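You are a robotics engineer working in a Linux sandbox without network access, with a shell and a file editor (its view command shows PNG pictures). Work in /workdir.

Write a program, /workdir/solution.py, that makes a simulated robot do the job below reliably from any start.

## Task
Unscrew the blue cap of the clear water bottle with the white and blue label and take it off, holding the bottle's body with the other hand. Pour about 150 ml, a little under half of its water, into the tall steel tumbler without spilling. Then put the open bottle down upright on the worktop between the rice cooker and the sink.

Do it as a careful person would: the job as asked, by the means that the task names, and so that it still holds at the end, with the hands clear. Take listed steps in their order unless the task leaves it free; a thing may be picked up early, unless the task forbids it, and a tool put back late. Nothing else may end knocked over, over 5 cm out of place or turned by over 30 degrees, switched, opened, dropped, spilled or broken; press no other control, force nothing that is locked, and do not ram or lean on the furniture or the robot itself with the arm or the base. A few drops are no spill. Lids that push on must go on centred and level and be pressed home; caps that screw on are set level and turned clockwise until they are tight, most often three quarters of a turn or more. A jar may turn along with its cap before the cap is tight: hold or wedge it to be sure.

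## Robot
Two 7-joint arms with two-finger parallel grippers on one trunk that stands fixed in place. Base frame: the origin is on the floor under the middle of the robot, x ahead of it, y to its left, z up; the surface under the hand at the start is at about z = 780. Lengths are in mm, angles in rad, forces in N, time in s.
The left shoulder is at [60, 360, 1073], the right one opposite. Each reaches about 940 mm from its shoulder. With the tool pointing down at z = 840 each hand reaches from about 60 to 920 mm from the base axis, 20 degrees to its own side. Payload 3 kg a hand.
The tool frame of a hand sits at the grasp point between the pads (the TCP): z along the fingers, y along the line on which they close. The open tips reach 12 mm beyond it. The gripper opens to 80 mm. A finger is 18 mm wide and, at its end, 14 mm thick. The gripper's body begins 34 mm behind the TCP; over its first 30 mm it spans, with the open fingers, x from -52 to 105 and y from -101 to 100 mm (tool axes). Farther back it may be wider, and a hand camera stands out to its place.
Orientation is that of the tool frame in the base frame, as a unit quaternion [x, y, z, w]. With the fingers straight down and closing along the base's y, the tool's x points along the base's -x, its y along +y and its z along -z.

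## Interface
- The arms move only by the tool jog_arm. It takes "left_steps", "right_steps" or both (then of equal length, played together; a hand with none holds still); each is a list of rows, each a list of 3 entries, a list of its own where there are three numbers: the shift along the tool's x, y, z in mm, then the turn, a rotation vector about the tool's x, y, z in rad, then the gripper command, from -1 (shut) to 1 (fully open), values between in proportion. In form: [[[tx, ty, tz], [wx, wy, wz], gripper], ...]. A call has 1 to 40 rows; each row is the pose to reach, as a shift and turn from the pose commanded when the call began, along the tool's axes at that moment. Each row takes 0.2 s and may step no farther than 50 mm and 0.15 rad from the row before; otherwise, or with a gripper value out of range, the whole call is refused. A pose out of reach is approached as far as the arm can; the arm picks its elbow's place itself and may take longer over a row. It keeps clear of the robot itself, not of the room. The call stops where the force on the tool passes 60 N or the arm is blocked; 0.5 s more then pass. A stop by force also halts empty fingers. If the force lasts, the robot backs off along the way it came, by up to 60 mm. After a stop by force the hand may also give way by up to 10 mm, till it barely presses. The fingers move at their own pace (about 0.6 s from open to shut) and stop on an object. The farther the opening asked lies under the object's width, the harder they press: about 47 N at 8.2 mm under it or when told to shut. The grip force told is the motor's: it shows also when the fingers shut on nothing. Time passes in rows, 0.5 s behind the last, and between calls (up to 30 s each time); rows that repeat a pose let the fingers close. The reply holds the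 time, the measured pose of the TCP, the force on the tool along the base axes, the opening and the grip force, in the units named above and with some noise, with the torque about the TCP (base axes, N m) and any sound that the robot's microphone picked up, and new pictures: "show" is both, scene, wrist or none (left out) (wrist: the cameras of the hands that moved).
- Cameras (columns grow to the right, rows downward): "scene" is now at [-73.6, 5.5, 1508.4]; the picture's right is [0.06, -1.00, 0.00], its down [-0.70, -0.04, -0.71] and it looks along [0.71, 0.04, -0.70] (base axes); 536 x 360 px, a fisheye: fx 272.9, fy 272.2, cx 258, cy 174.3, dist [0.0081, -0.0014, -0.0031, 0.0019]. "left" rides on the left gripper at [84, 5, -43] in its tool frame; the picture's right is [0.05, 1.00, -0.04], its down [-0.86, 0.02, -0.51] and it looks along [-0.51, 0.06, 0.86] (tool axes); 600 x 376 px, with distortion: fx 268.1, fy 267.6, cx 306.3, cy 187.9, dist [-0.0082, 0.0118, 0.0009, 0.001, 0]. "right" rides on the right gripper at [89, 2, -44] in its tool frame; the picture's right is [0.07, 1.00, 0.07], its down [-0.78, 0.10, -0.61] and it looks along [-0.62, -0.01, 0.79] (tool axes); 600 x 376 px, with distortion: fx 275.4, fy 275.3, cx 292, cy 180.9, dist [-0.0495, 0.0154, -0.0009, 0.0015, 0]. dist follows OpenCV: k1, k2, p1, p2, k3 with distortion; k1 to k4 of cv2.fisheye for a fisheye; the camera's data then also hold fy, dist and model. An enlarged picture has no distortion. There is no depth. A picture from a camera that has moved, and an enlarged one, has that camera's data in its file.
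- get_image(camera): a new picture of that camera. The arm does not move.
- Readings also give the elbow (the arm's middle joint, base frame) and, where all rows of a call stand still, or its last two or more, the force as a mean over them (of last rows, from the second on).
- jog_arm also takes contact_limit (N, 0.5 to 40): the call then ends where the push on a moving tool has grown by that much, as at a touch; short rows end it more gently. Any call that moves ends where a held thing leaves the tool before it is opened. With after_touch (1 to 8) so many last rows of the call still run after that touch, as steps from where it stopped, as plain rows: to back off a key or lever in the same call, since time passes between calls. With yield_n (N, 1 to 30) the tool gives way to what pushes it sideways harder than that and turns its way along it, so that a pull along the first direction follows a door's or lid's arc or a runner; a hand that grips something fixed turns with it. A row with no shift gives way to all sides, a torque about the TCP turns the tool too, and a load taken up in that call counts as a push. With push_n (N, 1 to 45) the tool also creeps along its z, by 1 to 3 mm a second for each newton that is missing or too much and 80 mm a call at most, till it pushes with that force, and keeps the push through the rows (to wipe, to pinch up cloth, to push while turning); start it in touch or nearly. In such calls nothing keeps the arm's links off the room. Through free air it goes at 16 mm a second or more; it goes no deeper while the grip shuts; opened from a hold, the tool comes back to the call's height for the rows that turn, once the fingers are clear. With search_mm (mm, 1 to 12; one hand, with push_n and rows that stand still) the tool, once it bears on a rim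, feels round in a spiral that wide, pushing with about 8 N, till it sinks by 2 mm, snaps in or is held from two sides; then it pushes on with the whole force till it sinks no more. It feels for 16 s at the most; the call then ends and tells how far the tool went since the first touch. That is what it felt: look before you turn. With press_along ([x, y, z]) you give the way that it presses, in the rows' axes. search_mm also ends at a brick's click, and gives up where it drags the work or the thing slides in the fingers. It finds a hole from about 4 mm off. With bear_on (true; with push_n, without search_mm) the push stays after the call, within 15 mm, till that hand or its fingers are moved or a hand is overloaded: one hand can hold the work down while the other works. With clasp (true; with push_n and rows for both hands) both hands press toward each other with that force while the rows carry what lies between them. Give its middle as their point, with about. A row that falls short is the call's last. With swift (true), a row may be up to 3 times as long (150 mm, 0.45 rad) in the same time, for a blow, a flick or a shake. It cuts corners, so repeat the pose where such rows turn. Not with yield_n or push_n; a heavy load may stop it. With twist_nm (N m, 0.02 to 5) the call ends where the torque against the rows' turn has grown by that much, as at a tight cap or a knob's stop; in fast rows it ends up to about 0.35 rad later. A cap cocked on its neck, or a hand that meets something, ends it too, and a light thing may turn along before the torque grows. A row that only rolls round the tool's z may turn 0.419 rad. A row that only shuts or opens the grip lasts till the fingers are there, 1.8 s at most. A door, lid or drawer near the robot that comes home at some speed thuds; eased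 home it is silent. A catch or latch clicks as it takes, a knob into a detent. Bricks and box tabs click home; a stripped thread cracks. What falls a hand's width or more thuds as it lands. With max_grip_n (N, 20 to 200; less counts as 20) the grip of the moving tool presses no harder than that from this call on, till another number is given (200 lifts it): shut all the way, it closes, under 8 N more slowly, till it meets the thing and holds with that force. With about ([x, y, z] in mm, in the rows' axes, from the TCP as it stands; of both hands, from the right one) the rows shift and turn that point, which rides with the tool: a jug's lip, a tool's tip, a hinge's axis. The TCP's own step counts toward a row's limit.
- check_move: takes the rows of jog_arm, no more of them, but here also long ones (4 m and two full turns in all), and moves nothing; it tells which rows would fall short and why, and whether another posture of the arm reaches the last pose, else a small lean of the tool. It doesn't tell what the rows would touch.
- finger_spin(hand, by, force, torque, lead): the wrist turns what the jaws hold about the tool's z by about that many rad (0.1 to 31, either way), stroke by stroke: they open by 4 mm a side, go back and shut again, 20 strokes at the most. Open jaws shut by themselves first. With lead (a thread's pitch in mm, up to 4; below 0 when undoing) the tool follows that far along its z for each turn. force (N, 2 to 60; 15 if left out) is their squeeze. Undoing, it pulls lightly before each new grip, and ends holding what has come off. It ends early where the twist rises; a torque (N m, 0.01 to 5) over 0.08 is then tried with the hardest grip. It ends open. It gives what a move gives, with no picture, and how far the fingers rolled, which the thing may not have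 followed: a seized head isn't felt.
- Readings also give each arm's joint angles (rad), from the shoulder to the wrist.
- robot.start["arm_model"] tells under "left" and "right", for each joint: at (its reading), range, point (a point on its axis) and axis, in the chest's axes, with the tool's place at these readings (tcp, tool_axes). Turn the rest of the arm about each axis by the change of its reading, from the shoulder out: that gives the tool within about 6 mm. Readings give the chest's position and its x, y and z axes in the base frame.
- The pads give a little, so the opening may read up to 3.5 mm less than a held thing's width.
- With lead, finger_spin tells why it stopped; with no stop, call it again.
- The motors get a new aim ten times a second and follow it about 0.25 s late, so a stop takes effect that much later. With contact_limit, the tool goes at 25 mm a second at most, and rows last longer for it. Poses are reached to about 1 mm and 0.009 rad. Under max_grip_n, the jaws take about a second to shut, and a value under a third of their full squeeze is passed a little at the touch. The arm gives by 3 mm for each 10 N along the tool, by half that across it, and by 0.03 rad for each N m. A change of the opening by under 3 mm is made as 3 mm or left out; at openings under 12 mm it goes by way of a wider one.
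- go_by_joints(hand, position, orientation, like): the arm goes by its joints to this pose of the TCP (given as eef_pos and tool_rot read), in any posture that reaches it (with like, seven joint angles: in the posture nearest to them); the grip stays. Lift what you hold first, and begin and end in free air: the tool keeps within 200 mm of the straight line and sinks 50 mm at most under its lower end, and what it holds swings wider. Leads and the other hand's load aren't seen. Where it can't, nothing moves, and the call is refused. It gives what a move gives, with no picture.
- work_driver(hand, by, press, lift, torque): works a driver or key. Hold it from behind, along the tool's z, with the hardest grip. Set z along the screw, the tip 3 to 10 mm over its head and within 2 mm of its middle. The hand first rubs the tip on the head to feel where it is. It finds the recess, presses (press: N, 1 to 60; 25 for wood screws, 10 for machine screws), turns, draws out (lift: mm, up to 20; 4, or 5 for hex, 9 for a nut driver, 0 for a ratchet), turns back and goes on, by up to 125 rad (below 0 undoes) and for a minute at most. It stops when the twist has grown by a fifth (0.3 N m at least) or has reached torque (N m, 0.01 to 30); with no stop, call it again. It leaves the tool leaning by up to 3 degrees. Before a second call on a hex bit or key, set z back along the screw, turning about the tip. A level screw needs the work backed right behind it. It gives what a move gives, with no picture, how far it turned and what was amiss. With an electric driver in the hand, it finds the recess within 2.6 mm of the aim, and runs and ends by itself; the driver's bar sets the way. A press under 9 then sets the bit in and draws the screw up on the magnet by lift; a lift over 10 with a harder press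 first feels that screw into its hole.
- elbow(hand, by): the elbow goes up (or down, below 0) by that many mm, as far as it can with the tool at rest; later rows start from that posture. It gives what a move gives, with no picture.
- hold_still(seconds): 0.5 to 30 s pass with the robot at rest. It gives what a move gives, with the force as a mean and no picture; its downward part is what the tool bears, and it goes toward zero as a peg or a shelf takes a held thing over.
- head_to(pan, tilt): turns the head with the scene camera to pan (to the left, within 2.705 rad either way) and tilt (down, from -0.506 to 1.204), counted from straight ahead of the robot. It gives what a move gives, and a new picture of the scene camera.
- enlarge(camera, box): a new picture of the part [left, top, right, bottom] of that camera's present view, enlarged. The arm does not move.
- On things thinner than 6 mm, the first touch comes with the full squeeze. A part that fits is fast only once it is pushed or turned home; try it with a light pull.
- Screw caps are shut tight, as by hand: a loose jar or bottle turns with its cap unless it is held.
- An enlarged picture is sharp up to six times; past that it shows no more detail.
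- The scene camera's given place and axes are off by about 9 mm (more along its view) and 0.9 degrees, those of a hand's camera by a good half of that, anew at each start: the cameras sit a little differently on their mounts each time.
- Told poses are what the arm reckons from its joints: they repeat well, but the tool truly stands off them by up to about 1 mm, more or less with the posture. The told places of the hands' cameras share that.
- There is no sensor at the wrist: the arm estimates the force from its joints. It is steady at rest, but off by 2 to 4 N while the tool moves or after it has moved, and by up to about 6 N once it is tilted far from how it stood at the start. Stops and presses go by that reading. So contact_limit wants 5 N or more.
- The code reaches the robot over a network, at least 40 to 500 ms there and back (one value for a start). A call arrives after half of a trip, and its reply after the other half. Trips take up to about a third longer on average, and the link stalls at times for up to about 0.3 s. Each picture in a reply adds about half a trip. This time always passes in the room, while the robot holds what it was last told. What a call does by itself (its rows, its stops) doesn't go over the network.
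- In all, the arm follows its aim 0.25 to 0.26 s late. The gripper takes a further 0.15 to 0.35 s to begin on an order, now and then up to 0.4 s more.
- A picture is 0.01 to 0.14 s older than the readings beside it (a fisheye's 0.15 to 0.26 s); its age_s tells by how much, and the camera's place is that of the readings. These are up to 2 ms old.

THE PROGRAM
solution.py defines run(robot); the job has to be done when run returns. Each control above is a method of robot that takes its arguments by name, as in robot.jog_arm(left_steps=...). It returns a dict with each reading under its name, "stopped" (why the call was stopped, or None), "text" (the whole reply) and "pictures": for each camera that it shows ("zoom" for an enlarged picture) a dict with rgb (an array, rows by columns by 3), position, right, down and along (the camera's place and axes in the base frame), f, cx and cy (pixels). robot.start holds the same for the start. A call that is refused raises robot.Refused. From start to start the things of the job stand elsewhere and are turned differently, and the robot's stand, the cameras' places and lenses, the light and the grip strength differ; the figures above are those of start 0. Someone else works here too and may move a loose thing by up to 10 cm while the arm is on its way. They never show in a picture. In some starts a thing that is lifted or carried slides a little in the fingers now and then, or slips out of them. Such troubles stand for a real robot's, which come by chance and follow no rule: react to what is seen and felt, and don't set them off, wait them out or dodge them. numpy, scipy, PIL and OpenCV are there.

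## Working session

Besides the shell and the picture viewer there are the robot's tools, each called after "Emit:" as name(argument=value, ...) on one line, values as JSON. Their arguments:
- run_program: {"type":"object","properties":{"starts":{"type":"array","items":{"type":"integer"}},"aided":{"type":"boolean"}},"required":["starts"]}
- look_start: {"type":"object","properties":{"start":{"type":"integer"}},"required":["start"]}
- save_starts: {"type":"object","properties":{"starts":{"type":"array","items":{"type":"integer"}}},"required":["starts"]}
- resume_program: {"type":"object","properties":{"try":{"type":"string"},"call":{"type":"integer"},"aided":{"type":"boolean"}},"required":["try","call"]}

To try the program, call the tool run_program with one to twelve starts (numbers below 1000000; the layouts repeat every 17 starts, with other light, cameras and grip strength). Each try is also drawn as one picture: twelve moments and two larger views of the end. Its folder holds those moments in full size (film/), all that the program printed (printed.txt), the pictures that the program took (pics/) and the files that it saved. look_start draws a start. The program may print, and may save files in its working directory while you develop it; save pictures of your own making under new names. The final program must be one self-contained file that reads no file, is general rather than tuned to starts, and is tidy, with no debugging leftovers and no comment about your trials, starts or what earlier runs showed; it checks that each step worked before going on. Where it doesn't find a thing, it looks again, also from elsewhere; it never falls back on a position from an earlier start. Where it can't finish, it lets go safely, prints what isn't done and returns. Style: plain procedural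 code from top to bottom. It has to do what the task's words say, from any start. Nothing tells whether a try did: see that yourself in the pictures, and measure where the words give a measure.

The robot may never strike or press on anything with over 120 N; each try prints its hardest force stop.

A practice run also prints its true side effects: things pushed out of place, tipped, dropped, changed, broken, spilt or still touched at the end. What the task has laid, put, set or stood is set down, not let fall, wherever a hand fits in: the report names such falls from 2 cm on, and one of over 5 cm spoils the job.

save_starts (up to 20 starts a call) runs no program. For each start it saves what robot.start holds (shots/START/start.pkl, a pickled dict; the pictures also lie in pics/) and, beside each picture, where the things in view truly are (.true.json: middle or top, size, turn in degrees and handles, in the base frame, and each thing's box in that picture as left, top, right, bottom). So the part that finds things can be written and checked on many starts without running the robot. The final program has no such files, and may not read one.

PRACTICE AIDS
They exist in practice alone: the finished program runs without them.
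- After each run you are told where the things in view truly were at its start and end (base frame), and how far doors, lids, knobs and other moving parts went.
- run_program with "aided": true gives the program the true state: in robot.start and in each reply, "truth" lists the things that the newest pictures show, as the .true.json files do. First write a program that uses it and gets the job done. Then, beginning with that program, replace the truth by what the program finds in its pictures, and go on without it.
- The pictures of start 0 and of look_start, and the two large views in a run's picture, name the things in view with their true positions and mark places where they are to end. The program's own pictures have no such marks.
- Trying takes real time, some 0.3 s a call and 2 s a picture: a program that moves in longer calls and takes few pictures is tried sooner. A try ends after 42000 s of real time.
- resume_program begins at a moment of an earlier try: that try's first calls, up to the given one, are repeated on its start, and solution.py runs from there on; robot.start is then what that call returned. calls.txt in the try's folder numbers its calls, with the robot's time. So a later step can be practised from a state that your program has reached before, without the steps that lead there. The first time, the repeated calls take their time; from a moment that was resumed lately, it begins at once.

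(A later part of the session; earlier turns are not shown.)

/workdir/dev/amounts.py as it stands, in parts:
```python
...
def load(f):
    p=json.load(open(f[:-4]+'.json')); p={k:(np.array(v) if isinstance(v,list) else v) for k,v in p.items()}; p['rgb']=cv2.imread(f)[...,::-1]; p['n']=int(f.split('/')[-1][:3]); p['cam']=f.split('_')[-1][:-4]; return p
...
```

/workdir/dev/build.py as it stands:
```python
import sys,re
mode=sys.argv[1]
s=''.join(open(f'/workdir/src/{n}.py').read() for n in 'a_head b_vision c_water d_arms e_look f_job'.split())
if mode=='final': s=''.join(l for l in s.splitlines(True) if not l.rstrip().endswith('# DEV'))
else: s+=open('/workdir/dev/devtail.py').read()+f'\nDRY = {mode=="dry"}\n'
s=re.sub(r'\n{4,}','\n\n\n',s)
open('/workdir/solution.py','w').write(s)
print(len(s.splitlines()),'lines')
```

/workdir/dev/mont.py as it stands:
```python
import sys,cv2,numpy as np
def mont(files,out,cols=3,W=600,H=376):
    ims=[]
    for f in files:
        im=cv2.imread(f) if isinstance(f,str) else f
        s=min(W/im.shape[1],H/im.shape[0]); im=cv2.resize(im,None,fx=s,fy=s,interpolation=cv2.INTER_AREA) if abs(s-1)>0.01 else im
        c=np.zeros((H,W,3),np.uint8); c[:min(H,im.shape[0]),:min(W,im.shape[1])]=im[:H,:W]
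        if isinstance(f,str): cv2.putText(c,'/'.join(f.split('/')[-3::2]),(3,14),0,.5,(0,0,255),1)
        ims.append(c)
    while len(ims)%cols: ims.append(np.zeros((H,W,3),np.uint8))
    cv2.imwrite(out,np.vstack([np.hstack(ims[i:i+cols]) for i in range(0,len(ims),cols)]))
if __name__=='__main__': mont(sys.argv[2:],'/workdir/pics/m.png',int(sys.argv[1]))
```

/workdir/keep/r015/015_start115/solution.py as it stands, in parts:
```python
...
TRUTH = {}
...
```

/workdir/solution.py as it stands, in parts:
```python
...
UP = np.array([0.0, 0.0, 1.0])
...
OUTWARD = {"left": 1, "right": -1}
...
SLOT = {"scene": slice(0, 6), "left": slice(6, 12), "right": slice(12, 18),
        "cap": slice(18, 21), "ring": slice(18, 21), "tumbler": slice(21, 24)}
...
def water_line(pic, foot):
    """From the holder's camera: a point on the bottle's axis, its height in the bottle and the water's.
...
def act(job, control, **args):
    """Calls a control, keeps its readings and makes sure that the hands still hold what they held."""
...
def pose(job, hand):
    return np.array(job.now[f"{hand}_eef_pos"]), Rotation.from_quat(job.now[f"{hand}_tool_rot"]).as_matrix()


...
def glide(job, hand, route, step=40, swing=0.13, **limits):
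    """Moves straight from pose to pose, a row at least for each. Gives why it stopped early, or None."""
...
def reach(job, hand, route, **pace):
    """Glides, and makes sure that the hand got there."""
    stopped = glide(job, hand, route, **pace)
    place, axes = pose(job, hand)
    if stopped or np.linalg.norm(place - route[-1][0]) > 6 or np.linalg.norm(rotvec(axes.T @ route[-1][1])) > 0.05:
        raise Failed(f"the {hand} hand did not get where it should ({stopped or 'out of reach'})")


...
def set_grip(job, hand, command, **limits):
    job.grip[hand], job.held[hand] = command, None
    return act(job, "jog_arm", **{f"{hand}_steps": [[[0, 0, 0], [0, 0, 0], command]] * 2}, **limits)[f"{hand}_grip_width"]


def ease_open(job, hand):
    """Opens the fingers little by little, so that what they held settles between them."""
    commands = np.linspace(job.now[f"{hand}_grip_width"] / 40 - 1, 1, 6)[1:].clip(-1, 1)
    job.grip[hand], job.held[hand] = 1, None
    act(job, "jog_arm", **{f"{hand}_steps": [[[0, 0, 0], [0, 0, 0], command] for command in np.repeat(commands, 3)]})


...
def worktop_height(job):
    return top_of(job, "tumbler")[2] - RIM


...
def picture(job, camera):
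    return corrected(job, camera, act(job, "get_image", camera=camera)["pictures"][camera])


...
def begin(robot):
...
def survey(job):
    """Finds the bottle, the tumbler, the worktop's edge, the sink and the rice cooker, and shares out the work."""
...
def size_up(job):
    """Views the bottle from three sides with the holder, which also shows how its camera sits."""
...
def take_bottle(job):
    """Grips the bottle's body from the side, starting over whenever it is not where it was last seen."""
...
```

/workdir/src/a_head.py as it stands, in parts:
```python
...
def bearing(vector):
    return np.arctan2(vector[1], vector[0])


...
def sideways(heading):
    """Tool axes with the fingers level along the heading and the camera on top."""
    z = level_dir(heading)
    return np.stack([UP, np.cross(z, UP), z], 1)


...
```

View /workdir/pics/m.png

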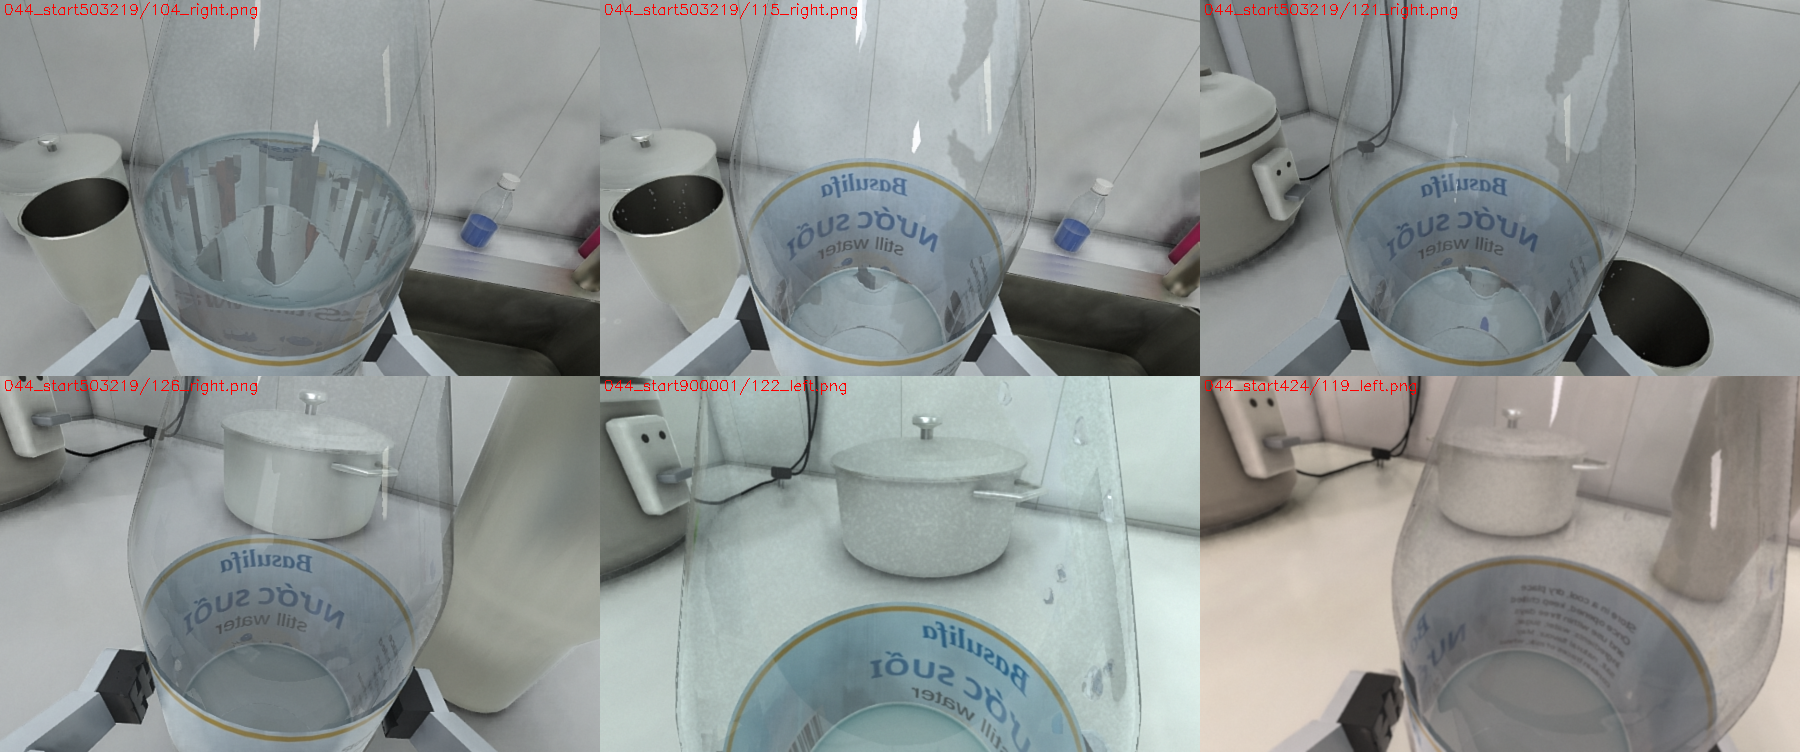

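```bash
cd /workdir && grep -n "def weigh" -A8 dev/lib0.py; for r in 003 004 005 006 007; do echo == $r; grep -i "weigh\|TILT\|mean" runs/${r}_*/printed.txt | cut -c1-220 | head -40; done
```

```text
69:def weigh(robot,h,tag,sec=2):
70-    r=call(robot,'hold_still',seconds=sec); print('WEIGH',tag,r[h+'_mean force'],r[h+'_moment'],'t',r['time']); return np.array(r[h+'_mean force'])
71-def truth(n): 
72-    for t in NOW['truth']:
73-        if t['name']==n: return t
74-def gocam(robot,h,X,cam_pos,like=None,roll=0):
75-    pass
== 003
dict_keys(['stopped', 'text', 'time', 'left_eef_pos', 'left_tool_rot', 'left_contact_force', 'left_moment', 'left_grip_width', 'left_gripper_force', 'left_joint angles', 'left_elbow', 'right_eef_pos', 'right_tool_rot', '
[{'name': 'water bottle', 'centre': [740.0, -110.0, 884.0], 'size': [62.0, 62.0, 208.0], 'yaw': -170.0, 'tilt': 0, 'foot_top_z': [780.0, 988.0]}, {'name': 'steel tumbler', 'centre': [877.0, -27.0, 875.0], 'size': [102.0,
left_mean force: [-0.04, 0.01, -0.08]
right_mean force: [0.02, -0.01, -0.01]
head pan, tilt: [0.059, 0.78]
dict_keys(['stopped', 'text', 'time', 'left_eef_pos', 'left_tool_rot', 'left_contact_force', 'left_mean force', 'left_moment', 'left_grip_width', 'left_gripper_force', 'left_joint angles', 'left_elbow', 'right_eef_pos', 
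{'stopped': None, 'text': 'left hand would fall short: row 2 (row 2: the arm is stretched; short by 330.0 mm and 0.0 rad; no clear posture reaches the last pose from here)', 'left hand would fall short': 'row 2 (row 2: t
head pan, tilt: [0.0, 0.649]
== 004
head pan, tilt: [0.059, 0.78]
WEIGH empty pre [1.72, 1.09, 3.5] [-0.03, 0.38, 0.29] t 11.2
WEIGH empty at [0.14, 0.39, 3.73] [-0.14, 0.46, 0.34] t 16.5
{'name': 'water bottle', 'centre': [740.0, -110.0, 884.0], 'size': [62.0, 62.0, 208.0], 'yaw': -170.0, 'tilt': 0, 'foot_top_z': [780.0, 988.0]}
WEIGH gripped [0.29, 0.48, 3.71] [-0.22, 0.51, 0.24] t 21.2
WEIGH up 30 [1.33, 0.65, -1.39] [-0.13, 0.56, 0.32] t 25.3
WEIGH up 30 again [1.34, 0.66, -1.39] [-0.15, 0.57, 0.32] t 28.1
WEIGH down to 10 [1.12, -0.03, -1.1] [-0.18, 0.53, 0.51] t 32.0
WEIGH up 30 [0.74, -0.67, -1.22] [-0.01, 0.4, 0.22] t 36.2
WEIGH up 30 again [0.74, -0.67, -1.23] [-0.01, 0.39, 0.22] t 38.9
WEIGH down to 10 [0.75, 0.07, -1.74] [-0.3, 0.36, 0.41] t 42.7
WEIGH on table [0.5, 0.21, -0.37] [-0.06, 0.38, 0.48] t 46.7
{'name': 'water bottle', 'centre': [740.0, -110.0, 884.0], 'size': [62.0, 62.0, 208.0], 'yaw': -170.0, 'tilt': 0, 'foot_top_z': [780.0, 989.0]} {'name': 'water bottle cap', 'centre': [740.0, -110.0, 984.0], 'size': [33.0
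head pan, tilt: [0.059, 0.78]
{'name': 'water bottle', 'centre': [740.0, -110.0, 884.0], 'size': [62.0, 62.0, 208.0], 'yaw': -170.0, 'tilt': 0, 'foot_top_z': [780.0, 989.0]} {'name': 'water bottle cap', 'centre': [740.0, -110.0, 992.0], 'size': [33.0
== 005
== 006
{'name': 'water bottle cap', 'centre': [586.0, -315.0, 788.0], 'size': [33.0, 33.0, 16.0], 'yaw': -10.0, 'tilt': 0, 'foot_top_z': [780.0, 796.0]}
WEIGH upright [1.32, -1.55, -1.89] [-0.2, 0.42, 0.43] t 106.3
TILT 66 66.21 111.1
WEIGH 66 [0.72, -0.43, -2.09] [-0.15, 0.42, 0.4] t 112.2
WEIGH 66 [0.74, -0.43, -2.09] [-0.15, 0.4, 0.41] t 113.5
WEIGH 66 [0.72, -0.44, -2.09] [-0.17, 0.42, 0.4] t 115.7
WEIGH 66 [0.73, -0.45, -2.09] [-0.16, 0.42, 0.42] t 117.4
WEIGH 66 [0.74, -0.46, -2.09] [-0.15, 0.41, 0.39] t 119.2
WEIGH 66 [0.73, -0.47, -2.09] [-0.16, 0.42, 0.41] t 120.8
{'name': 'water bottle', 'centre': [805.0, 60.0, 987.0], 'size': [62.0, 62.0, 208.0], 'yaw': -147.0, 'tilt': 66, 'foot_top_z': [909.0, 1065.0]}
TILT 70 69.60 121.7
WEIGH 70 [-0.06, 0.14, -1.09] [-0.3, 0.34, 0.22] t 122.9
WEIGH 70 [-0.06, 0.13, -1.1] [-0.29, 0.35, 0.24] t 124.1
WEIGH 70 [-0.06, 0.13, -1.09] [-0.3, 0.35, 0.23] t 126.3
WEIGH 70 [-0.08, 0.13, -1.07] [-0.3, 0.36, 0.22] t 128.0
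WEIGH 70 [-0.08, 0.14, -1.1] [-0.29, 0.35, 0.24] t 129.7
WEIGH 70 [-0.06, 0.15, -1.08] [-0.31, 0.36, 0.23] t 131.4
{'name': 'water bottle', 'centre': [804.0, 60.0, 988.0], 'size': [62.0, 62.0, 208.0], 'yaw': -147.0, 'tilt': 69, 'foot_top_z': [915.0, 1062.0]}
TILT 73 73.28 132.4
WEIGH 73 [0.2, 0.21, -1.93] [-0.23, 0.36, 0.28] t 133.6
WEIGH 73 [0.2, 0.19, -1.93] [-0.23, 0.34, 0.28] t 134.8
WEIGH 73 [0.19, 0.19, -1.95] [-0.23, 0.36, 0.27] t 137.0
WEIGH 73 [0.2, 0.2, -1.94] [-0.23, 0.36, 0.28] t 138.7
WEIGH 73 [0.16, 0.22, -1.92] [-0.23, 0.35, 0.28] t 140.4
WEIGH 73 [0.15, 0.2, -1.95] [-0.23, 0.35, 0.28] t 142.1
{'name': 'water bottle', 'centre': [804.0, 59.0, 990.0], 'size': [62.0, 62.0, 208.0], 'yaw': -146.0, 'tilt': 73, 'foot_top_z': [922.0, 1058.0]}
TILT 76 75.93 142.9
WEIGH 76 [-0.2, -0.04, -2.69] [-0.14, 0.28, 0.19] t 144.1
WEIGH 76 [-0.18, -0.03, -2.69] [-0.14, 0.27, 0.21] t 145.3
WEIGH 76 [-0.21, -0.03, -2.7] [-0.14, 0.26, 0.19] t 147.5
WEIGH 76 [-0.21, -0.02, -2.72] [-0.15, 0.28, 0.19] t 149.2
WEIGH 76 [-0.22, -0.03, -2.72] [-0.15, 0.27, 0.2] t 150.9
WEIGH 76 [-0.21, -0.03, -2.71] [-0.14, 0.27, 0.2] t 152.5
{'name': 'water bottle', 'centre': [805.0, 60.0, 992.0], 'size': [62.0, 62.0, 208.0], 'yaw': -145.0, 'tilt': 76, 'foot_top_z': [929.0, 1056.0]}
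TILT 78 78.29 153.4
WEIGH 78 [0.89, 0.24, -3.28] [-0.1, 0.18, 0.21] t 154.6
WEIGH 78 [0.89, 0.26, -3.27] [-0.1, 0.2, 0.21] t 155.8
WEIGH 78 [0.91, 0.24, -3.27] [-0.1, 0.19, 0.21] t 158.0
WEIGH 78 [0.89, 0.24, -3.25] [-0.09, 0.19, 0.21] t 159.7
WEIGH 78 [0.88, 0.26, -3.23] [-0.11, 0.2, 0.2] t 161.4
== 007
TILT 86.37 118.8
WEIGH 0 [0.77, 0.37, -1.81] [-0.24, 0.31, 0.29] t 120.3
WEIGH 0 [0.78, 0.37, -1.67] [-0.24, 0.31, 0.3] t 121.8
WEIGH 0 [0.76, 0.39, -1.58] [-0.24, 0.32, 0.28] t 123.2
WEIGH 0 [0.76, 0.37, -1.54] [-0.25, 0.31, 0.28] t 124.4
WEIGH 0 [0.77, 0.37, -1.48] [-0.25, 0.32, 0.29] t 125.6
WEIGH 0 [0.79, 0.38, -1.44] [-0.26, 0.33, 0.28] t 126.8
```

```bash
cd /workdir && cat > dev/exp_weigh.py <<'E'

np.set_printoptions(precision=2, suppress=True, linewidth=220)
def run(robot):
    H = max(OUTWARD, key=lambda h: Rotation.from_quat(robot.start[h + '_tool_rot']).as_matrix()[2, 0])
    job = SimpleNamespace(robot=robot, now=dict(robot.start), held={}, grip={H: -1}, beliefs=[(0, np.zeros(24), np.eye(24))])
    W = lambda: np.array(act(job, 'hold_still', seconds=1.5)[H + '_mean force'])
    for k in range(3):
        p, R = pose(job, H)
        glide(job, H, [(p + (5 if k == 0 else 3) * UP, R)], step=2)
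        W(); a = W()
        set_grip(job, H, 1)
        W(); b = W()
        print(H, 'weight %.3f N = %.1f g' % ((b - a)[2], (b - a)[2] / 9.81e-3), b - a, pose(job, H)[0] - p)
        if k == 2:
            p, R = pose(job, H)
            print(water_line(picture(job, H), p + R @ [-88, 0, 2.5]))
        else:
            set_grip(job, H, -1, max_grip_n=40)
E
cat src/{a_head,b_vision,c_water,d_arms,e_look,f_job}.py dev/exp_weigh.py > solution.py
```

```text
(no output)
```

Emit:
resume_program(try="040_start413", call=70)

```text
start 413: the program ran to its end; ended at 113 s after 21 calls; force stops 0; side effects: water/cap is still touched; picture: runs/045_start413/film.png
truly, at the start (base frame, mm): water bottle middle [693.0, -13.0, 889.0], turned 149.0 degrees; steel tumbler middle [916.0, 128.0, 880.0], turned -145.0 degrees; back worktop top [741.0, 254.0, 785.0], turned -94.0 degrees; water bottle cap middle [693.0, -13.0, 988.0], turned 149.0 degrees
truly, at the end (base frame, mm): water bottle middle [705.0, 282.0, 889.0], turned 162.0 degrees; steel tumbler middle [916.0, 128.0, 880.0], turned -145.0 degrees; back worktop top [741.0, 254.0, 785.0], turned -94.0 degrees; water bottle cap middle [693.0, -14.0, 1072.0], turned 31.0 degrees; soup pot lid middle [979.0, 471.0, 909.0], turned -122.0 degrees; soup pot middle [979.0, 471.0, 837.0], turned -122.0 degrees; rice cooker cook lever middle [861.0, 644.0, 884.0], slid to -0.0 (shut 0.0, open 16.0)
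truly, parts that move: rice cooker cook lever slides from 0 (shut) to 16 (open) mm: -0 at the start, -0 to -0 on the way, -0 at the end
left weight 3.980 N = 405.7 g [0.42 0.26 3.98] [-0.9 -0.2  4.7]
left weight 4.480 N = 456.7 g [-0.38 -0.38  4.48] [ 0.8 -0.4  2.6]
left weight 3.830 N = 390.4 g [-0.19 -0.63  3.83] [ 0.2 -0.3  2.3]
   water_line [ 13.7  13.6 124. ] 0.0 [  0.1  -1.5 116.9] 0.038
(array([705.57, 280.68, 908.42]), None, None)
```

Emit:
resume_program(try="040_start413", call=105)

```text
start 413: the program ran to its end; ended at 160 s after 21 calls; force stops 0; side effects: none; picture: runs/046_start413/film.png
truly, at the start (base frame, mm): water bottle middle [693.0, -13.0, 889.0], turned 149.0 degrees; steel tumbler middle [916.0, 128.0, 880.0], turned -145.0 degrees; back worktop top [741.0, 254.0, 785.0], turned -94.0 degrees; water bottle cap middle [693.0, -13.0, 988.0], turned 149.0 degrees
truly, at the end (base frame, mm): water bottle middle [702.0, 281.0, 889.0], turned 163.0 degrees; steel tumbler middle [916.0, 128.0, 880.0], turned -145.0 degrees; back worktop top [741.0, 254.0, 785.0], turned -94.0 degrees; water bottle cap middle [676.0, -46.0, 793.0], turned 18.0 degrees; soup pot lid middle [979.0, 471.0, 909.0], turned -122.0 degrees; soup pot middle [979.0, 471.0, 837.0], turned -122.0 degrees; dish cloth middle [545.0, -504.0, 780.0], its own corners [[491.0, -372.0, 738.0], [479.0, -630.0, 738.0], [630.0, -636.0, 788.0], [639.0, -376.0, 788.0]], 80% lying open; rice cooker cook lever middle [861.0, 644.0, 884.0], slid to -0.0 (shut 0.0, open 16.0); dish soap bottle middle [1079.0, -393.0, 859.0], turned -127.0 degrees
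truly, parts that move: rice cooker cook lever slides from 0 (shut) to 16 (open) mm: -0 at the start, -0 to -0 on the way, -0 at the end
left weight 2.340 N = 238.5 g [-0.31 -0.28  2.34] [-0.4 -0.1  4.8]
left weight 3.020 N = 307.8 g [-0.61 -0.23  3.02] [-0.1  0.   3.1]
left weight 1.730 N = 176.4 g [-0.16  0.02  1.73] [0.5 0.2 3. ]
   water_line [ -0.3  -1.7 104. ] 0.069 [  0.1  -1.6 104. ] 0.023
   depth 44.25 0.055 0.044
(array([702.58, 279.67, 896.71]), 120.0, np.float64(75.75))
```

```bash
cd /workdir && python3 dev/build.py final; nproc; cat > dev/scores.py <<'E'
import sys,re,pickle; sys.path.insert(0,'/workdir/dev')
from amounts import *
_b=S.best_centre; LOG=[]
def bc(s,c):
    r=_b(s,c); LOG.append(r); return r
S.best_centre=bc
def two(d):
    st=int(d.split('start')[-1]); W=[]
    for f in sorted(glob.glob(d+f'/pics/[0-9][0-9][0-9]_*.png')):
        if not f.endswith(('left.png','right.png')): continue
        p=load(f)
        if not(-0.7<p['along'][2]<-0.4 and p['n']>45 and abs(p['right'][2])<0.2): continue
        if 1000<p['position'][2]<1135: continue
        R=S.sideways(S.bearing(p['along'])+(0.06 if p['cam']=='left' else 0)); tcp=p['position']-R@[86,3,-43]
        LOG.clear(); w=S.water_line(p,tcp+R@[-80,0,2.5])
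        W.append(dict(f=f,n=p['n'],tcp=tcp,R=R,line=LOG[0],water=LOG[1],level=None if w is None else w[2]))
    return d,W
if __name__=='__main__':
    from multiprocessing import Pool
    ds=[d for r in sys.argv[1:] for d in sorted(glob.glob(f'/workdir/runs/{r}*'))]
    with Pool(4) as pl: R=pl.map(two,ds)
    pickle.dump(R,open('/workdir/keep/scores.pkl','wb'))
    for d,W in R:
        print('%-16s'%d.split('/')[-1],' '.join('%d:%.0f/%.0f'%(w['n'],w['line'][1]*1000,w['water'][1]*1000) for w in W if w['water'][1]>0.012 or w['line'][1]>0.03))
E
timeout 570 python3 dev/scores.py 030 031 032 040 044
```

```text
1205 lines
2
030_start306     54:5/47 56:2/42 60:1/36 62:1/36 68:0/18 70:-0/44 93:6/46 96:4/42 99:3/42 103:0/40 133:1/40 137:0/40 140:0/40 151:147/41 157:157/40 162:177/44 164:168/32
030_start307     50:2/45 52:1/40 56:1/41 60:4/43 79:9/44 83:4/45 101:4/45 105:1/42 106:1/42 119:167/34 125:169/38 130:163/39 132:156/46
030_start308     54:8/41 56:6/36 60:4/37 64:6/38 94:9/38 97:8/34 101:9/34 111:222/33 117:225/33 122:237/34 124:188/39
030_start309     53:2/34 55:0/30 71:1/31 75:-0/30 89:9/13 93:0/30 97:-0/32 98:-0/32 111:191/35 117:192/33 122:176/35 124:163/42
030_start310     52:6/13 55:15/47 57:14/44 73:1/45 77:0/47 95:0/46 99:-1/46 100:-1/46 112:301/37 118:287/37 123:317/40 125:234/51
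030_start311     52:1/47 55:1/43 71:1/47 75:1/31 81:1/19 83:0/37 106:2/47 109:1/45 124:0/48 128:1/47 129:0/47 142:207/35 148:215/36 153:215/37 155:209/51
030_start312     54:5/46 56:6/42 72:3/41 76:4/40 94:3/40 98:4/41 99:5/41 101:5/13 112:242/37 113:5/12 118:249/38 123:260/40 125:193/46
030_start313     54:1/38 56:2/33 72:2/34 76:1/34 94:2/34 98:2/35 99:1/35 112:168/45 118:169/46 123:149/42 126:146/49
030_start314     52:1/51 54:0/48 70:0/50 74:1/38 80:0/39 82:1/53 105:3/57 107:6/51 122:2/53 126:9/51 127:9/51 139:240/38 145:240/37 150:242/42 152:229/50
030_start315     49:23/14 53:0/41 55:1/41 71:1/43 75:1/42 93:0/44 97:0/42 98:1/43 111:147/44 117:151/45 123:136/39 125:122/42
030_start316     50:1/28 52:0/27 69:1/21 71:1/21 77:1/21 79:1/24 88:11/12 101:0/28 104:1/27 107:0/23 110:1/23 115:0/23 117:1/26 135:14/12 139:0/28 141:-0/27 145:-0/28 148:1/28 167:1/29 170:0/29 171:2/29 184:168/35 190:174/36 195:141/33 197:132/34
030_start317     49:22/12 52:6/44 54:6/41 70:5/43 74:4/44 92:5/43 96:7/42 97:7/43 109:185/44 115:207/47 120:190/47 123:178/49
031_start12345   53:1/47 55:2/42 71:2/45 75:2/43 95:2/43 98:4/45 99:4/46 112:204/36 118:194/35 123:200/37 125:192/29
031_start250001  52:1/52 54:1/47 70:1/49 74:2/48 92:2/47 96:2/48 97:1/49 110:170/45 116:175/46 121:170/46 124:171/32
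031_start318     52:0/40 55:0/29 71:0/30 75:0/31 98:2/30 102:4/30 103:5/26 116:153/21 122:75/22 127:130/30 129:126/28
031_start319     55:3/49 58:1/42 74:-0/43 78:0/43 96:-0/42 100:0/45 101:-0/44 114:204/39 120:206/40 125:203/41 127:192/50
031_start320     53:0/37 55:1/28 71:1/28 75:-1/31 93:0/32 97:4/33 98:4/33 112:149/37 117:150/37 123:132/37 125:124/46
031_start321     52:7/40 55:7/39 71:7/40 75:8/43 93:9/42 97:7/42 98:8/42 110:234/36 116:231/37 121:203/39 123:157/45
031_start322     53:0/45 55:0/38 71:1/37 75:0/39 95:0/38 98:-0/41 99:-1/42 112:191/38 118:169/39 123:165/39 125:165/49
031_start40404   51:2/53 53:3/48 69:0/45 71:1/46 77:-0/49 79:-0/24 102:2/54 105:3/48 108:3/49 112:3/48 130:3/49 134:4/47 135:3/46 147:186/48 153:180/48 158:183/49 160:167/34
031_start5001    55:0/42 57:-1/39 74:0/34 76:0/34 82:1/35 84:0/47 108:-0/44 110:0/39 114:1/43 118:1/44 156:0/42 161:1/43 164:0/42 169:1/44 171:1/50 180:12/13 181:12/13 192:0/45 194:1/41 201:-0/35 203:0/35 208:0/36 210:0/50 218:13/12 232:1/44 234:0/43 241:1/46 244:2/47 245:1/46 258:172/37 263:166/38 268:166/38 270:173/38 292:164/37 294:161/39 308:27/12 330:159/39 332:156/38 337:158/38 340:165/39 345:160/38 347:171/49
031_start7777    53:9/46 55:6/39 71:0/26 73:0/26 79:0/31 81:1/42 102:8/46 105:5/38 108:0/37 112:1/37 130:1/37 134:3/36 135:3/36 146:233/40 152:229/40 157:184/34 159:165/46
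031_start777777  51:1/51 53:1/51 69:0/35 71:-0/35 77:-0/38 79:-1/46 103:1/52 105:0/52 109:0/51 113:1/52 131:1/53 135:1/50 136:1/50 147:352/40 153:350/39 158:305/42 160:205/52
031_start98765   52:5/36 54:1/33 70:0/34 74:-0/34 92:0/34 96:4/36 97:5/36 110:199/47 116:190/36 121:175/47 123:161/49
032_start215     52:9/44 54:3/37 70:7/38 74:8/37 92:9/37 96:7/37 97:7/37 110:227/47 116:226/48 121:210/46 124:197/29
032_start239     57:4/44 59:3/39 63:0/40 65:-0/40 71:-0/46 73:1/44 82:6/14 83:6/14 95:4/44 97:3/38 101:2/39 105:7/41 124:1/40 128:3/41 145:3/40 149:2/39 150:1/39 163:179/49 169:188/49 174:188/51 176:168/32
032_start318     52:0/40 55:0/30 71:0/31 75:1/30 93:1/31 97:5/29 98:4/26 111:151/21 117:152/21 122:127/30 124:44/16
032_start340     55:0/47 57:1/41 74:1/42 78:0/48 93:10/12 97:1/48 101:3/46 102:3/46 115:171/34 121:146/34 126:146/33 128:153/27
032_start341     56:0/54 58:1/54 62:1/54 66:3/53 85:2/53 89:0/54 107:1/54 111:-0/45 117:1/47 122:9/49 124:9/56 142:13/57 145:13/56 151:9/56 155:2/55 156:2/55 168:212/39 174:216/40 179:211/40 181:200/33
032_start342     52:1/40 54:0/34 58:1/34 62:-0/35 93:-0/36 97:1/35 100:0/35 111:156/32 117:156/33 122:156/35 124:150/29
032_start357     58:2/55 60:1/53 64:2/54 68:2/56 99:0/56 103:0/56 106:0/56 118:197/38 124:195/36 129:183/37 131:171/51
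032_start358     58:1/42 60:1/40 64:0/37 68:11/40 87:11/39 91:4/39 99:3/13 101:2/18 109:1/39 113:-0/35 114:0/36 126:106/32 132:104/34 137:100/34 139:89/38 141:100/34 144:92/36 146:95/34 148:91/32 151:99/34 153:93/35 155:100/34 157:92/34 160:96/33 162:91/34 167:74/26 171:75/26 173:74/26 179:98/34 181:94/35 183:95/34 185:96/35 188:95/34 190:93/35 192:93/34 194:91/35 197:96/34 199:90/34 201:94/34 203:90/34 207:12/13 210:72/25 212:71/25 217:95/34 220:90/34 222:94/34 224:89/35 226:92/34 228:88/34 231:90/33 233:89/33 235:91/33 237:91/33 239:89/33 242:90/33 246:68/25 247:12/13 250:69/25 252:69/25 258:90/33 260:87/34 262:87/33 264:88/33 267:87/32 269:86/33 271:91/33 273:86/33 275:91/33 277:86/34 280:91/33 282:87/33 285:11/13 288:68/23 290:67/25 296:92/33 298:87/34 300:92/33 302:88/34 304:89/33 306:84/34 309:90/33 311:87/34 313:90/33 315:84/33 317:89/33 319:85/33 324:67/25 326:67/25 327:12/14 330:66/25 332:63/25 337:89/33 339:87/33 342:89/33 344:86/33 346:87/33 348:85/33 350:87/32 352:86/34 354:87/32 356:84/33 359:87/32 361:85/33 367:66/24 369:65/24 374:88/33 376:86/33 379:85/32 381:85/33 383:87/32 385:87/33 387:87/33 389:87/32 391:87/33 393:85/33 396:87/32 398:86/33 402:66/25 403:10/13 406:65/25 408:64/25 413:88/33 415:84/33 418:88/33 420:88/33 422:87/33 424:86/33 426:89/33 428:86/33 430:88/32 432:86/33 434:87/33 436:84/32 440:11/14 443:58/24 445:65/24 447:60/24 449:66/24 451:67/24 456:92/33 458:87/34 460:94/33 462:88/34 465:93/33 467:90/34 469:91/33 471:89/34 473:93/33 475:87/33 477:92/33 479:87/33 483:67/25 488:67/26 490:66/25 495:94/33 497:91/33 499:94/33 501:89/33 503:94/33 505:91/33 507:95/33 509:89/34 512:95/33 514:89/34 516:95/33 518:88/34 521:11/13 524:66/24 526:60/24 531:94/33 533:92/34 535:95/34 538:94/35 540:93/33 542:91/34 544:94/33 546:93/34 548:95/33 550:87/34 552:96/33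 554:92/34 558:60/25 559:12/14 563:59/26 565:65/26 570:92/33 572:90/34 574:90/33 576:89/34 578:96/32 580:89/34 582:90/33 584:87/33 586:93/33 588:89/34 591:90/32 593:88/34 596:12/14 599:68/26 601:67/26 606:93/33 608:89/33 610:92/33 612:92/34 614:93/33 616:90/34 618:95/33 620:90/34 623:95/33 625:92/34 627:91/32 629:91/34 633:67/25 634:13/13 637:67/26 639:67/25 644:95/33 646:92/34 648:96/34 650:92/34 652:93/33 654:89/34 657:92/33 659:93/34 661:93/33 663:92/34 665:74/33 667:92/34 670:14/13 673:66/26 675:67/25 680:90/33 682:90/34 684:90/33 686:89/34 689:93/33 691:89/34 693:90/33 695:89/33 697:90/32 699:88/34 701:91/32 703:87/33 707:65/24 708:13/12 711:64/26 713:64/23 718:88/31 720:88/33 722:87/32 725:86/33 727:87/32 729:86/33 731:87/32 733:83/22 735:89/33 737:84/32 739:86/32 741:87/33 745:64/24 746:12/13 749:64/25 751:64/25 756:86/32 758:83/32 761:83/31 763:84/31 765:84/31 767:85/32 769:83/32 771:84/32 773:85/32 775:86/33 777:86/32 779:83/32
032_start359     58:1/39 60:0/34 64:0/37 67:1/38 98:0/38 102:1/36 105:1/36 115:177/34 121:178/34 126:159/36 128:150/47
032_start375     47:11/15 55:10/14 59:3/51 61:4/43 65:5/44 69:2/42 88:2/43 92:1/46 111:0/46 115:1/43 116:0/43 129:189/37 135:203/38 140:210/41 142:198/52
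032_start392     46:10/13 58:2/47 61:0/33 64:0/33 68:1/39 87:5/40 91:1/37 112:0/37 115:0/32 116:0/32 129:121/32 135:126/35 140:134/37 142:124/41
032_start5001    55:0/42 57:0/39 74:3/39 78:1/44 96:1/44 100:0/44 101:1/44 114:155/37 120:160/38 125:21/21 127:162/22 130:157/37 132:166/37
040_start408     59:4/47 61:3/39 65:2/41 69:1/42 100:5/41 104:0/43 107:0/43 118:258/40 124:269/40 129:234/39
040_start409     58:2/38 60:3/36 64:2/36 68:2/37 87:3/36 91:5/39 99:-0/19 101:-0/19 109:4/38 113:5/36 114:5/36 127:157/45 133:157/31 138:154/48
040_start410     55:1/39 58:1/26 61:0/27 65:1/28 96:-0/29 100:2/31 103:2/30 114:215/38 120:213/39 125:211/44
040_start411     49:20/13 52:1/38 54:0/36 70:0/36 74:0/37 92:1/37 96:4/36 97:4/36 110:149/35 116:151/33 121:142/24
040_start412     54:-0/42 56:-0/34 72:-0/36 76:1/38 94:1/38 98:3/38 99:1/37 112:146/34 118:131/32 123:108/34
040_start413     54:1/36 56:-0/35 72:-0/40 76:0/41 93:-0/40 97:0/42 98:1/42 111:92/23 117:92/32 123:85/32
040_start414     53:2/48 55:-0/40 71:0/41 75:0/44 93:-0/44 97:-0/43 98:-0/43 111:233/37 117:235/37 122:233/37
040_start415     55:1/38 57:2/31 74:2/32 78:2/31 96:2/31 100:1/31 101:1/31 114:148/31 120:149/41 125:138/37
040_start416     53:1/44 55:2/43 72:0/44 76:0/45 94:0/45 98:-0/45 99:0/45 112:219/37 118:208/38 123:178/38
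040_start417     52:5/53 54:6/49 70:5/49 74:6/50 92:5/50 96:4/48 97:4/48 110:204/25 116:203/51 121:209/34 123:215/34
040_start418     52:2/55 54:3/51 70:2/52 74:2/52 94:3/52 97:3/47 98:4/47 111:162/27 117:166/26 122:160/35
040_start419     50:29/12 53:5/46 55:2/38 71:2/39 75:2/40 93:1/40 97:0/41 98:-1/40 111:160/47 117:161/36 122:168/50
044_start128457  53:3/43 55:3/34 71:3/34 75:3/34 93:3/33 97:4/32 98:4/32 111:211/37 117:210/49 122:197/51
044_start420     52:2/41 54:2/40 71:2/41 75:2/40 93:3/40 97:9/40 98:8/40 111:167/44 117:171/45 122:152/43
044_start421     53:4/13 57:8/35 59:6/29 76:0/22 79:1/22 84:1/26 111:12/38 113:10/31 117:10/32 120:10/30 138:8/29 141:8/32 142:8/32 154:206/37 160:208/38 165:205/39
044_start422     53:0/45 55:1/46 89:-0/45 91:1/45 95:1/34 97:2/34 103:1/34 127:1/46 129:0/45 133:1/47 137:1/50 156:0/50 160:2/49 161:3/50 173:187/36 179:186/37 184:177/39
044_start423     56:1/48 58:-0/38 75:0/32 78:0/32 84:0/38 107:1/48 109:-0/38 113:-0/40 117:1/30 122:1/32 145:1/50 147:0/38 162:0/40 166:3/40 167:3/40 179:181/38 184:176/38 189:172/38
044_start424     51:6/37 53:0/24 69:5/24 73:-0/31 91:0/22 95:3/32 96:4/32 108:185/38 114:190/37 119:171/38
044_start425     54:6/41 56:-0/38 60:-0/38 64:0/37 95:-0/37 99:-1/37 102:-1/37 113:275/37 119:198/35 124:238/40
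044_start426     52:0/45 54:0/33 58:0/35 62:1/40 81:1/38 85:4/36 103:5/37 107:1/33 108:1/34 121:180/39 127:185/41 132:175/39
044_start427     54:1/39 56:1/32 60:1/32 64:0/34 94:0/33 98:0/32 101:0/32 112:155/35 118:161/35 123:138/34
044_start503219  56:5/41 58:3/28 62:2/28 66:2/28 97:3/29 101:2/26 104:2/26 115:202/35 121:203/35 126:185/47
044_start61003   53:0/43 55:-0/36 71:0/37 75:1/39 93:0/39 97:-0/37 98:1/37 111:164/42 117:165/41 122:158/39
044_start900001  53:0/42 55:0/41 71:1/41 75:1/42 93:1/42 97:1/42 98:1/42 110:321/37 116:327/37 122:265/36
```

```bash
cd /workdir && python3 dev/build.py dry && cat >> solution.py <<'E'
def _run(robot):
    job = begin(robot)
    survey(job); size_up(job); take_bottle(job)
    print("Done: full %.1f level %.1f worktop %.1f" % (job.full, job.level, worktop_height(job)), TRUTH["water bottle"]["foot_top_z"], job.beliefs[0][1][SLOT[job.holder]])
    h = job.holder
    ease_open(job, h)
    p, R = pose(job, h)
    for back in (25, 50, 72):
        reach(job, h, [(p - back * R[:, 2], R)], step=15)
        picture(job, h)
E
```

```text
1274 lines
```

Emit:
run_program(starts=[503219,425,417,426,413,424], aided=true)

```text
start 503219: the program ran to its end; ended at 63 s after 58 calls; force stops 0; side effects: none; picture: runs/047_start503219/film.png
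truly, at the start (base frame, mm): water bottle middle [700.0, -249.0, 890.0], turned 65.0 degrees; steel tumbler middle [925.0, -147.0, 881.0], turned -35.0 degrees; back worktop top [893.0, -40.0, 786.0], turned -128.0 degrees; water bottle cap middle [700.0, -249.0, 990.0], turned 65.0 degrees
truly, at the end (base frame, mm): water bottle middle [700.0, -249.0, 890.0], turned 65.0 degrees; steel tumbler middle [925.0, -147.0, 881.0], turned -35.0 degrees; back worktop top [893.0, -40.0, 786.0], turned -128.0 degrees; water bottle cap middle [700.0, -249.0, 990.0], turned 65.0 degrees
Done: full 364.3 level 131.3 worktop 785.8 [786.0, 994.0] [-0.34  4.26 -1.92 -0.01 -0.01  0.  ]

start 425: the program ran to its end; ended at 43 s after 59 calls; force stops 0; side effects: none; picture: runs/047_start425/film.png
truly, at the start (base frame, mm): water bottle middle [740.0, -110.0, 884.0], turned -170.0 degrees; steel tumbler middle [877.0, -27.0, 875.0], turned 21.0 degrees; back worktop top [777.0, 165.0, 780.0], turned -97.0 degrees; water bottle cap middle [740.0, -110.0, 984.0], turned -170.0 degrees
truly, at the end (base frame, mm): water bottle middle [740.0, -110.0, 884.0], turned -169.0 degrees; steel tumbler middle [877.0, -27.0, 875.0], turned 21.0 degrees; back worktop top [777.0, 165.0, 780.0], turned -97.0 degrees; water bottle cap middle [740.0, -110.0, 984.0], turned -169.0 degrees
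Done: full 360.2 level 129.8 worktop 780.7 [780.0, 988.0] [-5.13 -1.25 13.4  -0.   -0.01  0.  ]

start 417: the program ran to its end; ended at 42 s after 57 calls; force stops 0; side effects: none; picture: runs/047_start417/film.png
truly, at the start (base frame, mm): water bottle middle [703.0, 20.0, 884.0], turned -8.0 degrees; steel tumbler middle [957.0, 93.0, 875.0], turned -84.0 degrees; back worktop top [738.0, 317.0, 780.0], turned -92.0 degrees; water bottle cap middle [703.0, 20.0, 984.0], turned -8.0 degrees
truly, at the end (base frame, mm): water bottle middle [704.0, 14.0, 884.0], turned -9.0 degrees; steel tumbler middle [957.0, 93.0, 875.0], turned -84.0 degrees; back worktop top [738.0, 317.0, 780.0], turned -92.0 degrees; water bottle cap middle [704.0, 14.0, 984.0], turned -9.0 degrees
Done: full 363.5 level 131.0 worktop 780.3 [780.0, 988.0] [ -0.58   2.56 -12.85   0.    -0.    -0.  ]

start 426: the program ran to its end; ended at 55 s after 55 calls; force stops 0; side effects: none; picture: runs/047_start426/film.png
truly, at the start (base frame, mm): water bottle middle [529.0, 468.0, 878.0], turned 75.0 degrees; steel tumbler middle [611.0, 817.0, 869.0], turned 159.0 degrees; back worktop top [347.0, 723.0, 774.0], turned -46.0 degrees; water bottle cap middle [529.0, 468.0, 978.0], turned 75.0 degrees
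truly, at the end (base frame, mm): water bottle middle [529.0, 468.0, 878.0], turned 76.0 degrees; steel tumbler middle [611.0, 817.0, 869.0], turned 159.0 degrees; back worktop top [347.0, 723.0, 774.0], turned -46.0 degrees; water bottle cap middle [529.0, 468.0, 978.0], turned 76.0 degrees; dish cloth middle [780.0, 71.0, 769.0], its own corners [[647.0, 119.0, 728.0], [830.0, -62.0, 727.0], [935.0, 46.0, 777.0], [748.0, 227.0, 777.0]], 80% lying open
Done: full 361.2 level 130.2 worktop 773.5 [774.0, 982.0] [-3.39  1.22  3.9   0.   -0.01 -0.  ]

start 413: the program ran to its end; ended at 36 s after 59 calls; force stops 0; side effects: none; picture: runs/047_start413/film.png
truly, at the start (base frame, mm): water bottle middle [693.0, -13.0, 889.0], turned 149.0 degrees; steel tumbler middle [916.0, 128.0, 880.0], turned -145.0 degrees; back worktop top [741.0, 254.0, 785.0], turned -94.0 degrees; water bottle cap middle [693.0, -13.0, 988.0], turned 149.0 degrees
truly, at the end (base frame, mm): water bottle middle [693.0, -13.0, 889.0], turned 149.0 degrees; steel tumbler middle [916.0, 128.0, 880.0], turned -145.0 degrees; back worktop top [741.0, 254.0, 785.0], turned -94.0 degrees; water bottle cap middle [693.0, -13.0, 988.0], turned 149.0 degrees
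Done: full 364.9 level 131.5 worktop 785.0 [785.0, 993.0] [-1.5  -6.39 -5.04  0.    0.   -0.  ]

start 424: the program ran to its end; ended at 45 s after 56 calls; force stops 0; side effects: none; picture: runs/047_start424/film.png
truly, at the start (base frame, mm): water bottle middle [693.0, -85.0, 880.0], turned -155.0 degrees; steel tumbler middle [972.0, 137.0, 871.0], turned 13.0 degrees; back worktop top [740.0, 214.0, 776.0], turned -92.0 degrees; water bottle cap middle [693.0, -85.0, 979.0], turned -155.0 degrees
truly, at the end (base frame, mm): water bottle middle [693.0, -85.0, 880.0], turned -155.0 degrees; steel tumbler middle [972.0, 137.0, 871.0], turned 13.0 degrees; back worktop top [740.0, 214.0, 776.0], turned -92.0 degrees; water bottle cap middle [693.0, -85.0, 979.0], turned -155.0 degrees
Done: full 365.5 level 131.7 worktop 775.4 [776.0, 984.0] [-4.13  2.38  3.08 -0.01  0.01  0.  ]
```

```bash
cd /workdir; python3 dev/build.py final; grep -v "^#\|TRUTH" runs/047_start503219/log.txt | cut -c1-150;  grep -v "^#\|TRUTH" runs/047_start417/log.txt | cut -c1-150 | tail -22; python3 dev/mont.py 3 $(ls runs/047_start503219/pics/*_right.png | tail -3) $(ls runs/047_start413/pics/*_left.png | tail -3) $(ls runs/047_start424/pics/*_left.png | tail -3)
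```

```text
1205 lines
   look scene cap guess [ 6. -5. -6.] fit [ 3.3 -7.9 -2.9]
         -> err [ 3.4 -7.9 -4.6] sd [15.1 13.   8.9]
   look scene tumbler guess [15.  1. -5.] fit [-10.4  -5.9   8.5]
         -> err [-3.1 -8.1 -2.9] sd [15.5 14.7  8.8]
   look left cap not seen
   look left tumbler guess [ 3. 12. -3.] fit [ 6.7  3.1 -0.6]
         -> err [ 5.8  1.9 -1.1] sd [6.2 5.3 5.5]
   look right cap guess [-9.  2. -1.] fit [-6.1  2.8 -6.6]
         -> err [-4.2  2.7 -3.3] sd [4.6 3.5 4.3]
   look right tumbler guess [-14.   4.  -3.] fit [-4.3  3.4 -4.9]
         -> err [ 0.3  3.3 -3.6] sd [4.6 3.8 4.2]
   between [array([ 502., -218.,  782.]), array([1013.,  423.,  782.])]
   choose watch [  0.4 110. ] ease 0.50 best 0.50
   choose view the bottle [20.] ease 0.50 best 0.50
   look right cap guess [ 5.  5. -4.] fit [-1.1 -1.1 -1.8]
         -> err [ 0.3  1.5 -3.8] sd [1.8 1.9 3.7]
   look right tumbler guess [-20.  12.  -4.] fit None
   look right tumbler not seen
   look right cap guess [ 6.  6. -4.] fit [ 1.4  0.8 -3.6]
         -> err [ 0.4  0.5 -3.4] sd [1.3 1.3 3.6]
   look right tumbler guess [-10.  -7.  -3.] fit [-0.5 -0.1 -2.7]
         -> err [ 1.1  0.8 -3.3] sd [2.5 2.  3.6]
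   look right cap guess [ 4.  3. -3.] fit [ 0.5 -0.1 -3.1]
         -> err [ 0.1  0.2 -3.1] sd [0.8 0.9 3.5]
   look right tumbler guess [-11.   5.  -3.] fit [-1.6 -0.5 -1.4]
         -> err [ 0.3  0.2 -2.9] sd [1.9 1.5 3.6]
   choose watch [  0.4 110. ] ease 0.50 best 0.50
   swing_in [0.75 0.5 ] 0.5 0.5 [ 0.82  0.75 -0.43  2.03 -1.94  1.14 -0.26]
   look left cap guess [-6.  0. -3.] fit [-1.  -6.4 -3.7]
         -> err [-0.1  0.1 -2.2] sd [0.7 0.8 3.2]
   look right cap guess [ 8. -6. -2.] fit [ 1.5 -2.  -0.3]
         -> err [-0.1 -0.2 -0.2] sd [0.7 0.6 1. ]
   look left tumbler guess [-8.  6. -0.] fit [-1.1 -1.8 -0.3]
         -> err [-0.4 -0.3 -0.1] sd [1.5 1.1 1.1]
   look right tumbler guess [ 8. -4. -0.] fit [-0.7 -2.2 -0.1]
         -> err [-0.5 -0.8 -0. ] sd [1.4 0.9 1.1]
   choose grip the bottle [0.] ease 0.50 best 0.50
   look right cap guess [-14.   6.  -0.] fit [ 0.9 -0.1 -1. ]
         -> err [ 0.1 -0.1 -0.3] sd [0.7 0.5 0.8]
   look left cap guess [-4.  4. -0.] fit [-0.3 -1.5 -0.9]
         -> err [ 0.  -0.1 -0.3] sd [0.7 0.5 0.8]
   water_line [ 14.2 -10.5 121. ] 0.005 [  0.4   0.2 132.5] 0.041
   water_line [ 14.4  -9.3 121.2] 0.003 [  2.    0.  131.3] 0.03
   held [-79.5   0.    2.4] squint [ 0.  -0.6  1.7] level 131.3 ml 364
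Done: full 364.3 level 131.3 worktop 785.8 [786.0, 994.0] [-0.34  4.26 -1.92 -0.01 -0.01  0.  ]
         -> err [-0.3 -0.2 -1.6] sd [0.8 0.9 3.6]
   look left tumbler guess [ -7. -10.  -1.] fit [-1.4  0.7 -0.9]
         -> err [-1.   1.2 -1.4] sd [2.5 1.8 3.7]
   choose watch [  0.4 110. ] ease 0.50 best 0.50
   swing_in [0.75 0.5 ] 0.5 0.5 [ 1.04  0.9  -0.41  1.74 -1.91  1.06 -0.37]
   look left cap guess [ 8.  4. -2.] fit [ 1.3  0.  -0.3]
         -> err [-0.3 -0.3 -0.3] sd [0.8 0.6 1.1]
   look right cap guess [ 2.  6. -0.] fit [-1.2  4.1 -0.8]
         -> err [-0.5 -0.2  0. ] sd [0.7 0.5 1. ]
   look right tumbler guess [-5. -3.  0.] fit [-0.8  3.6 -1.1]
         -> err [-1.4  0.9  0.3] sd [1.9 1.4 1.2]
   look left tumbler guess [ -3. -11.   0.] fit [ 0.9 -0.5 -1.2]
         -> err [-1.3  0.3  0.2] sd [1.7 1.1 1.1]
   choose grip the bottle [0.] ease 0.50 best 0.50
   look left cap guess [-15.  -4.   0.] fit [ 1.   0.7 -0.6]
         -> err [-0.5 -0.1  0.1] sd [0.7 0.4 0.8]
   look right cap guess [-0. -4.  0.] fit [-0.4  1.8 -0.5]
         -> err [-0.5 -0.   0.1] sd [0.7 0.4 0.8]
   water_line [ 15.2   3.4 122. ] 0.007 [  0.7   0.6 132. ] 0.053
   water_line [-10.7 -12.3 103.9] 0.005 [  2.7   0.8 131. ] 0.048
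   held [-80.   -0.    2.4] squint [-0.  -0.5  2.8] level 131.0 ml 364
Done: full 363.5 level 131.0 worktop 780.3 [780.0, 988.0] [ -0.58   2.56 -12.85   0.    -0.    -0.  ]
```

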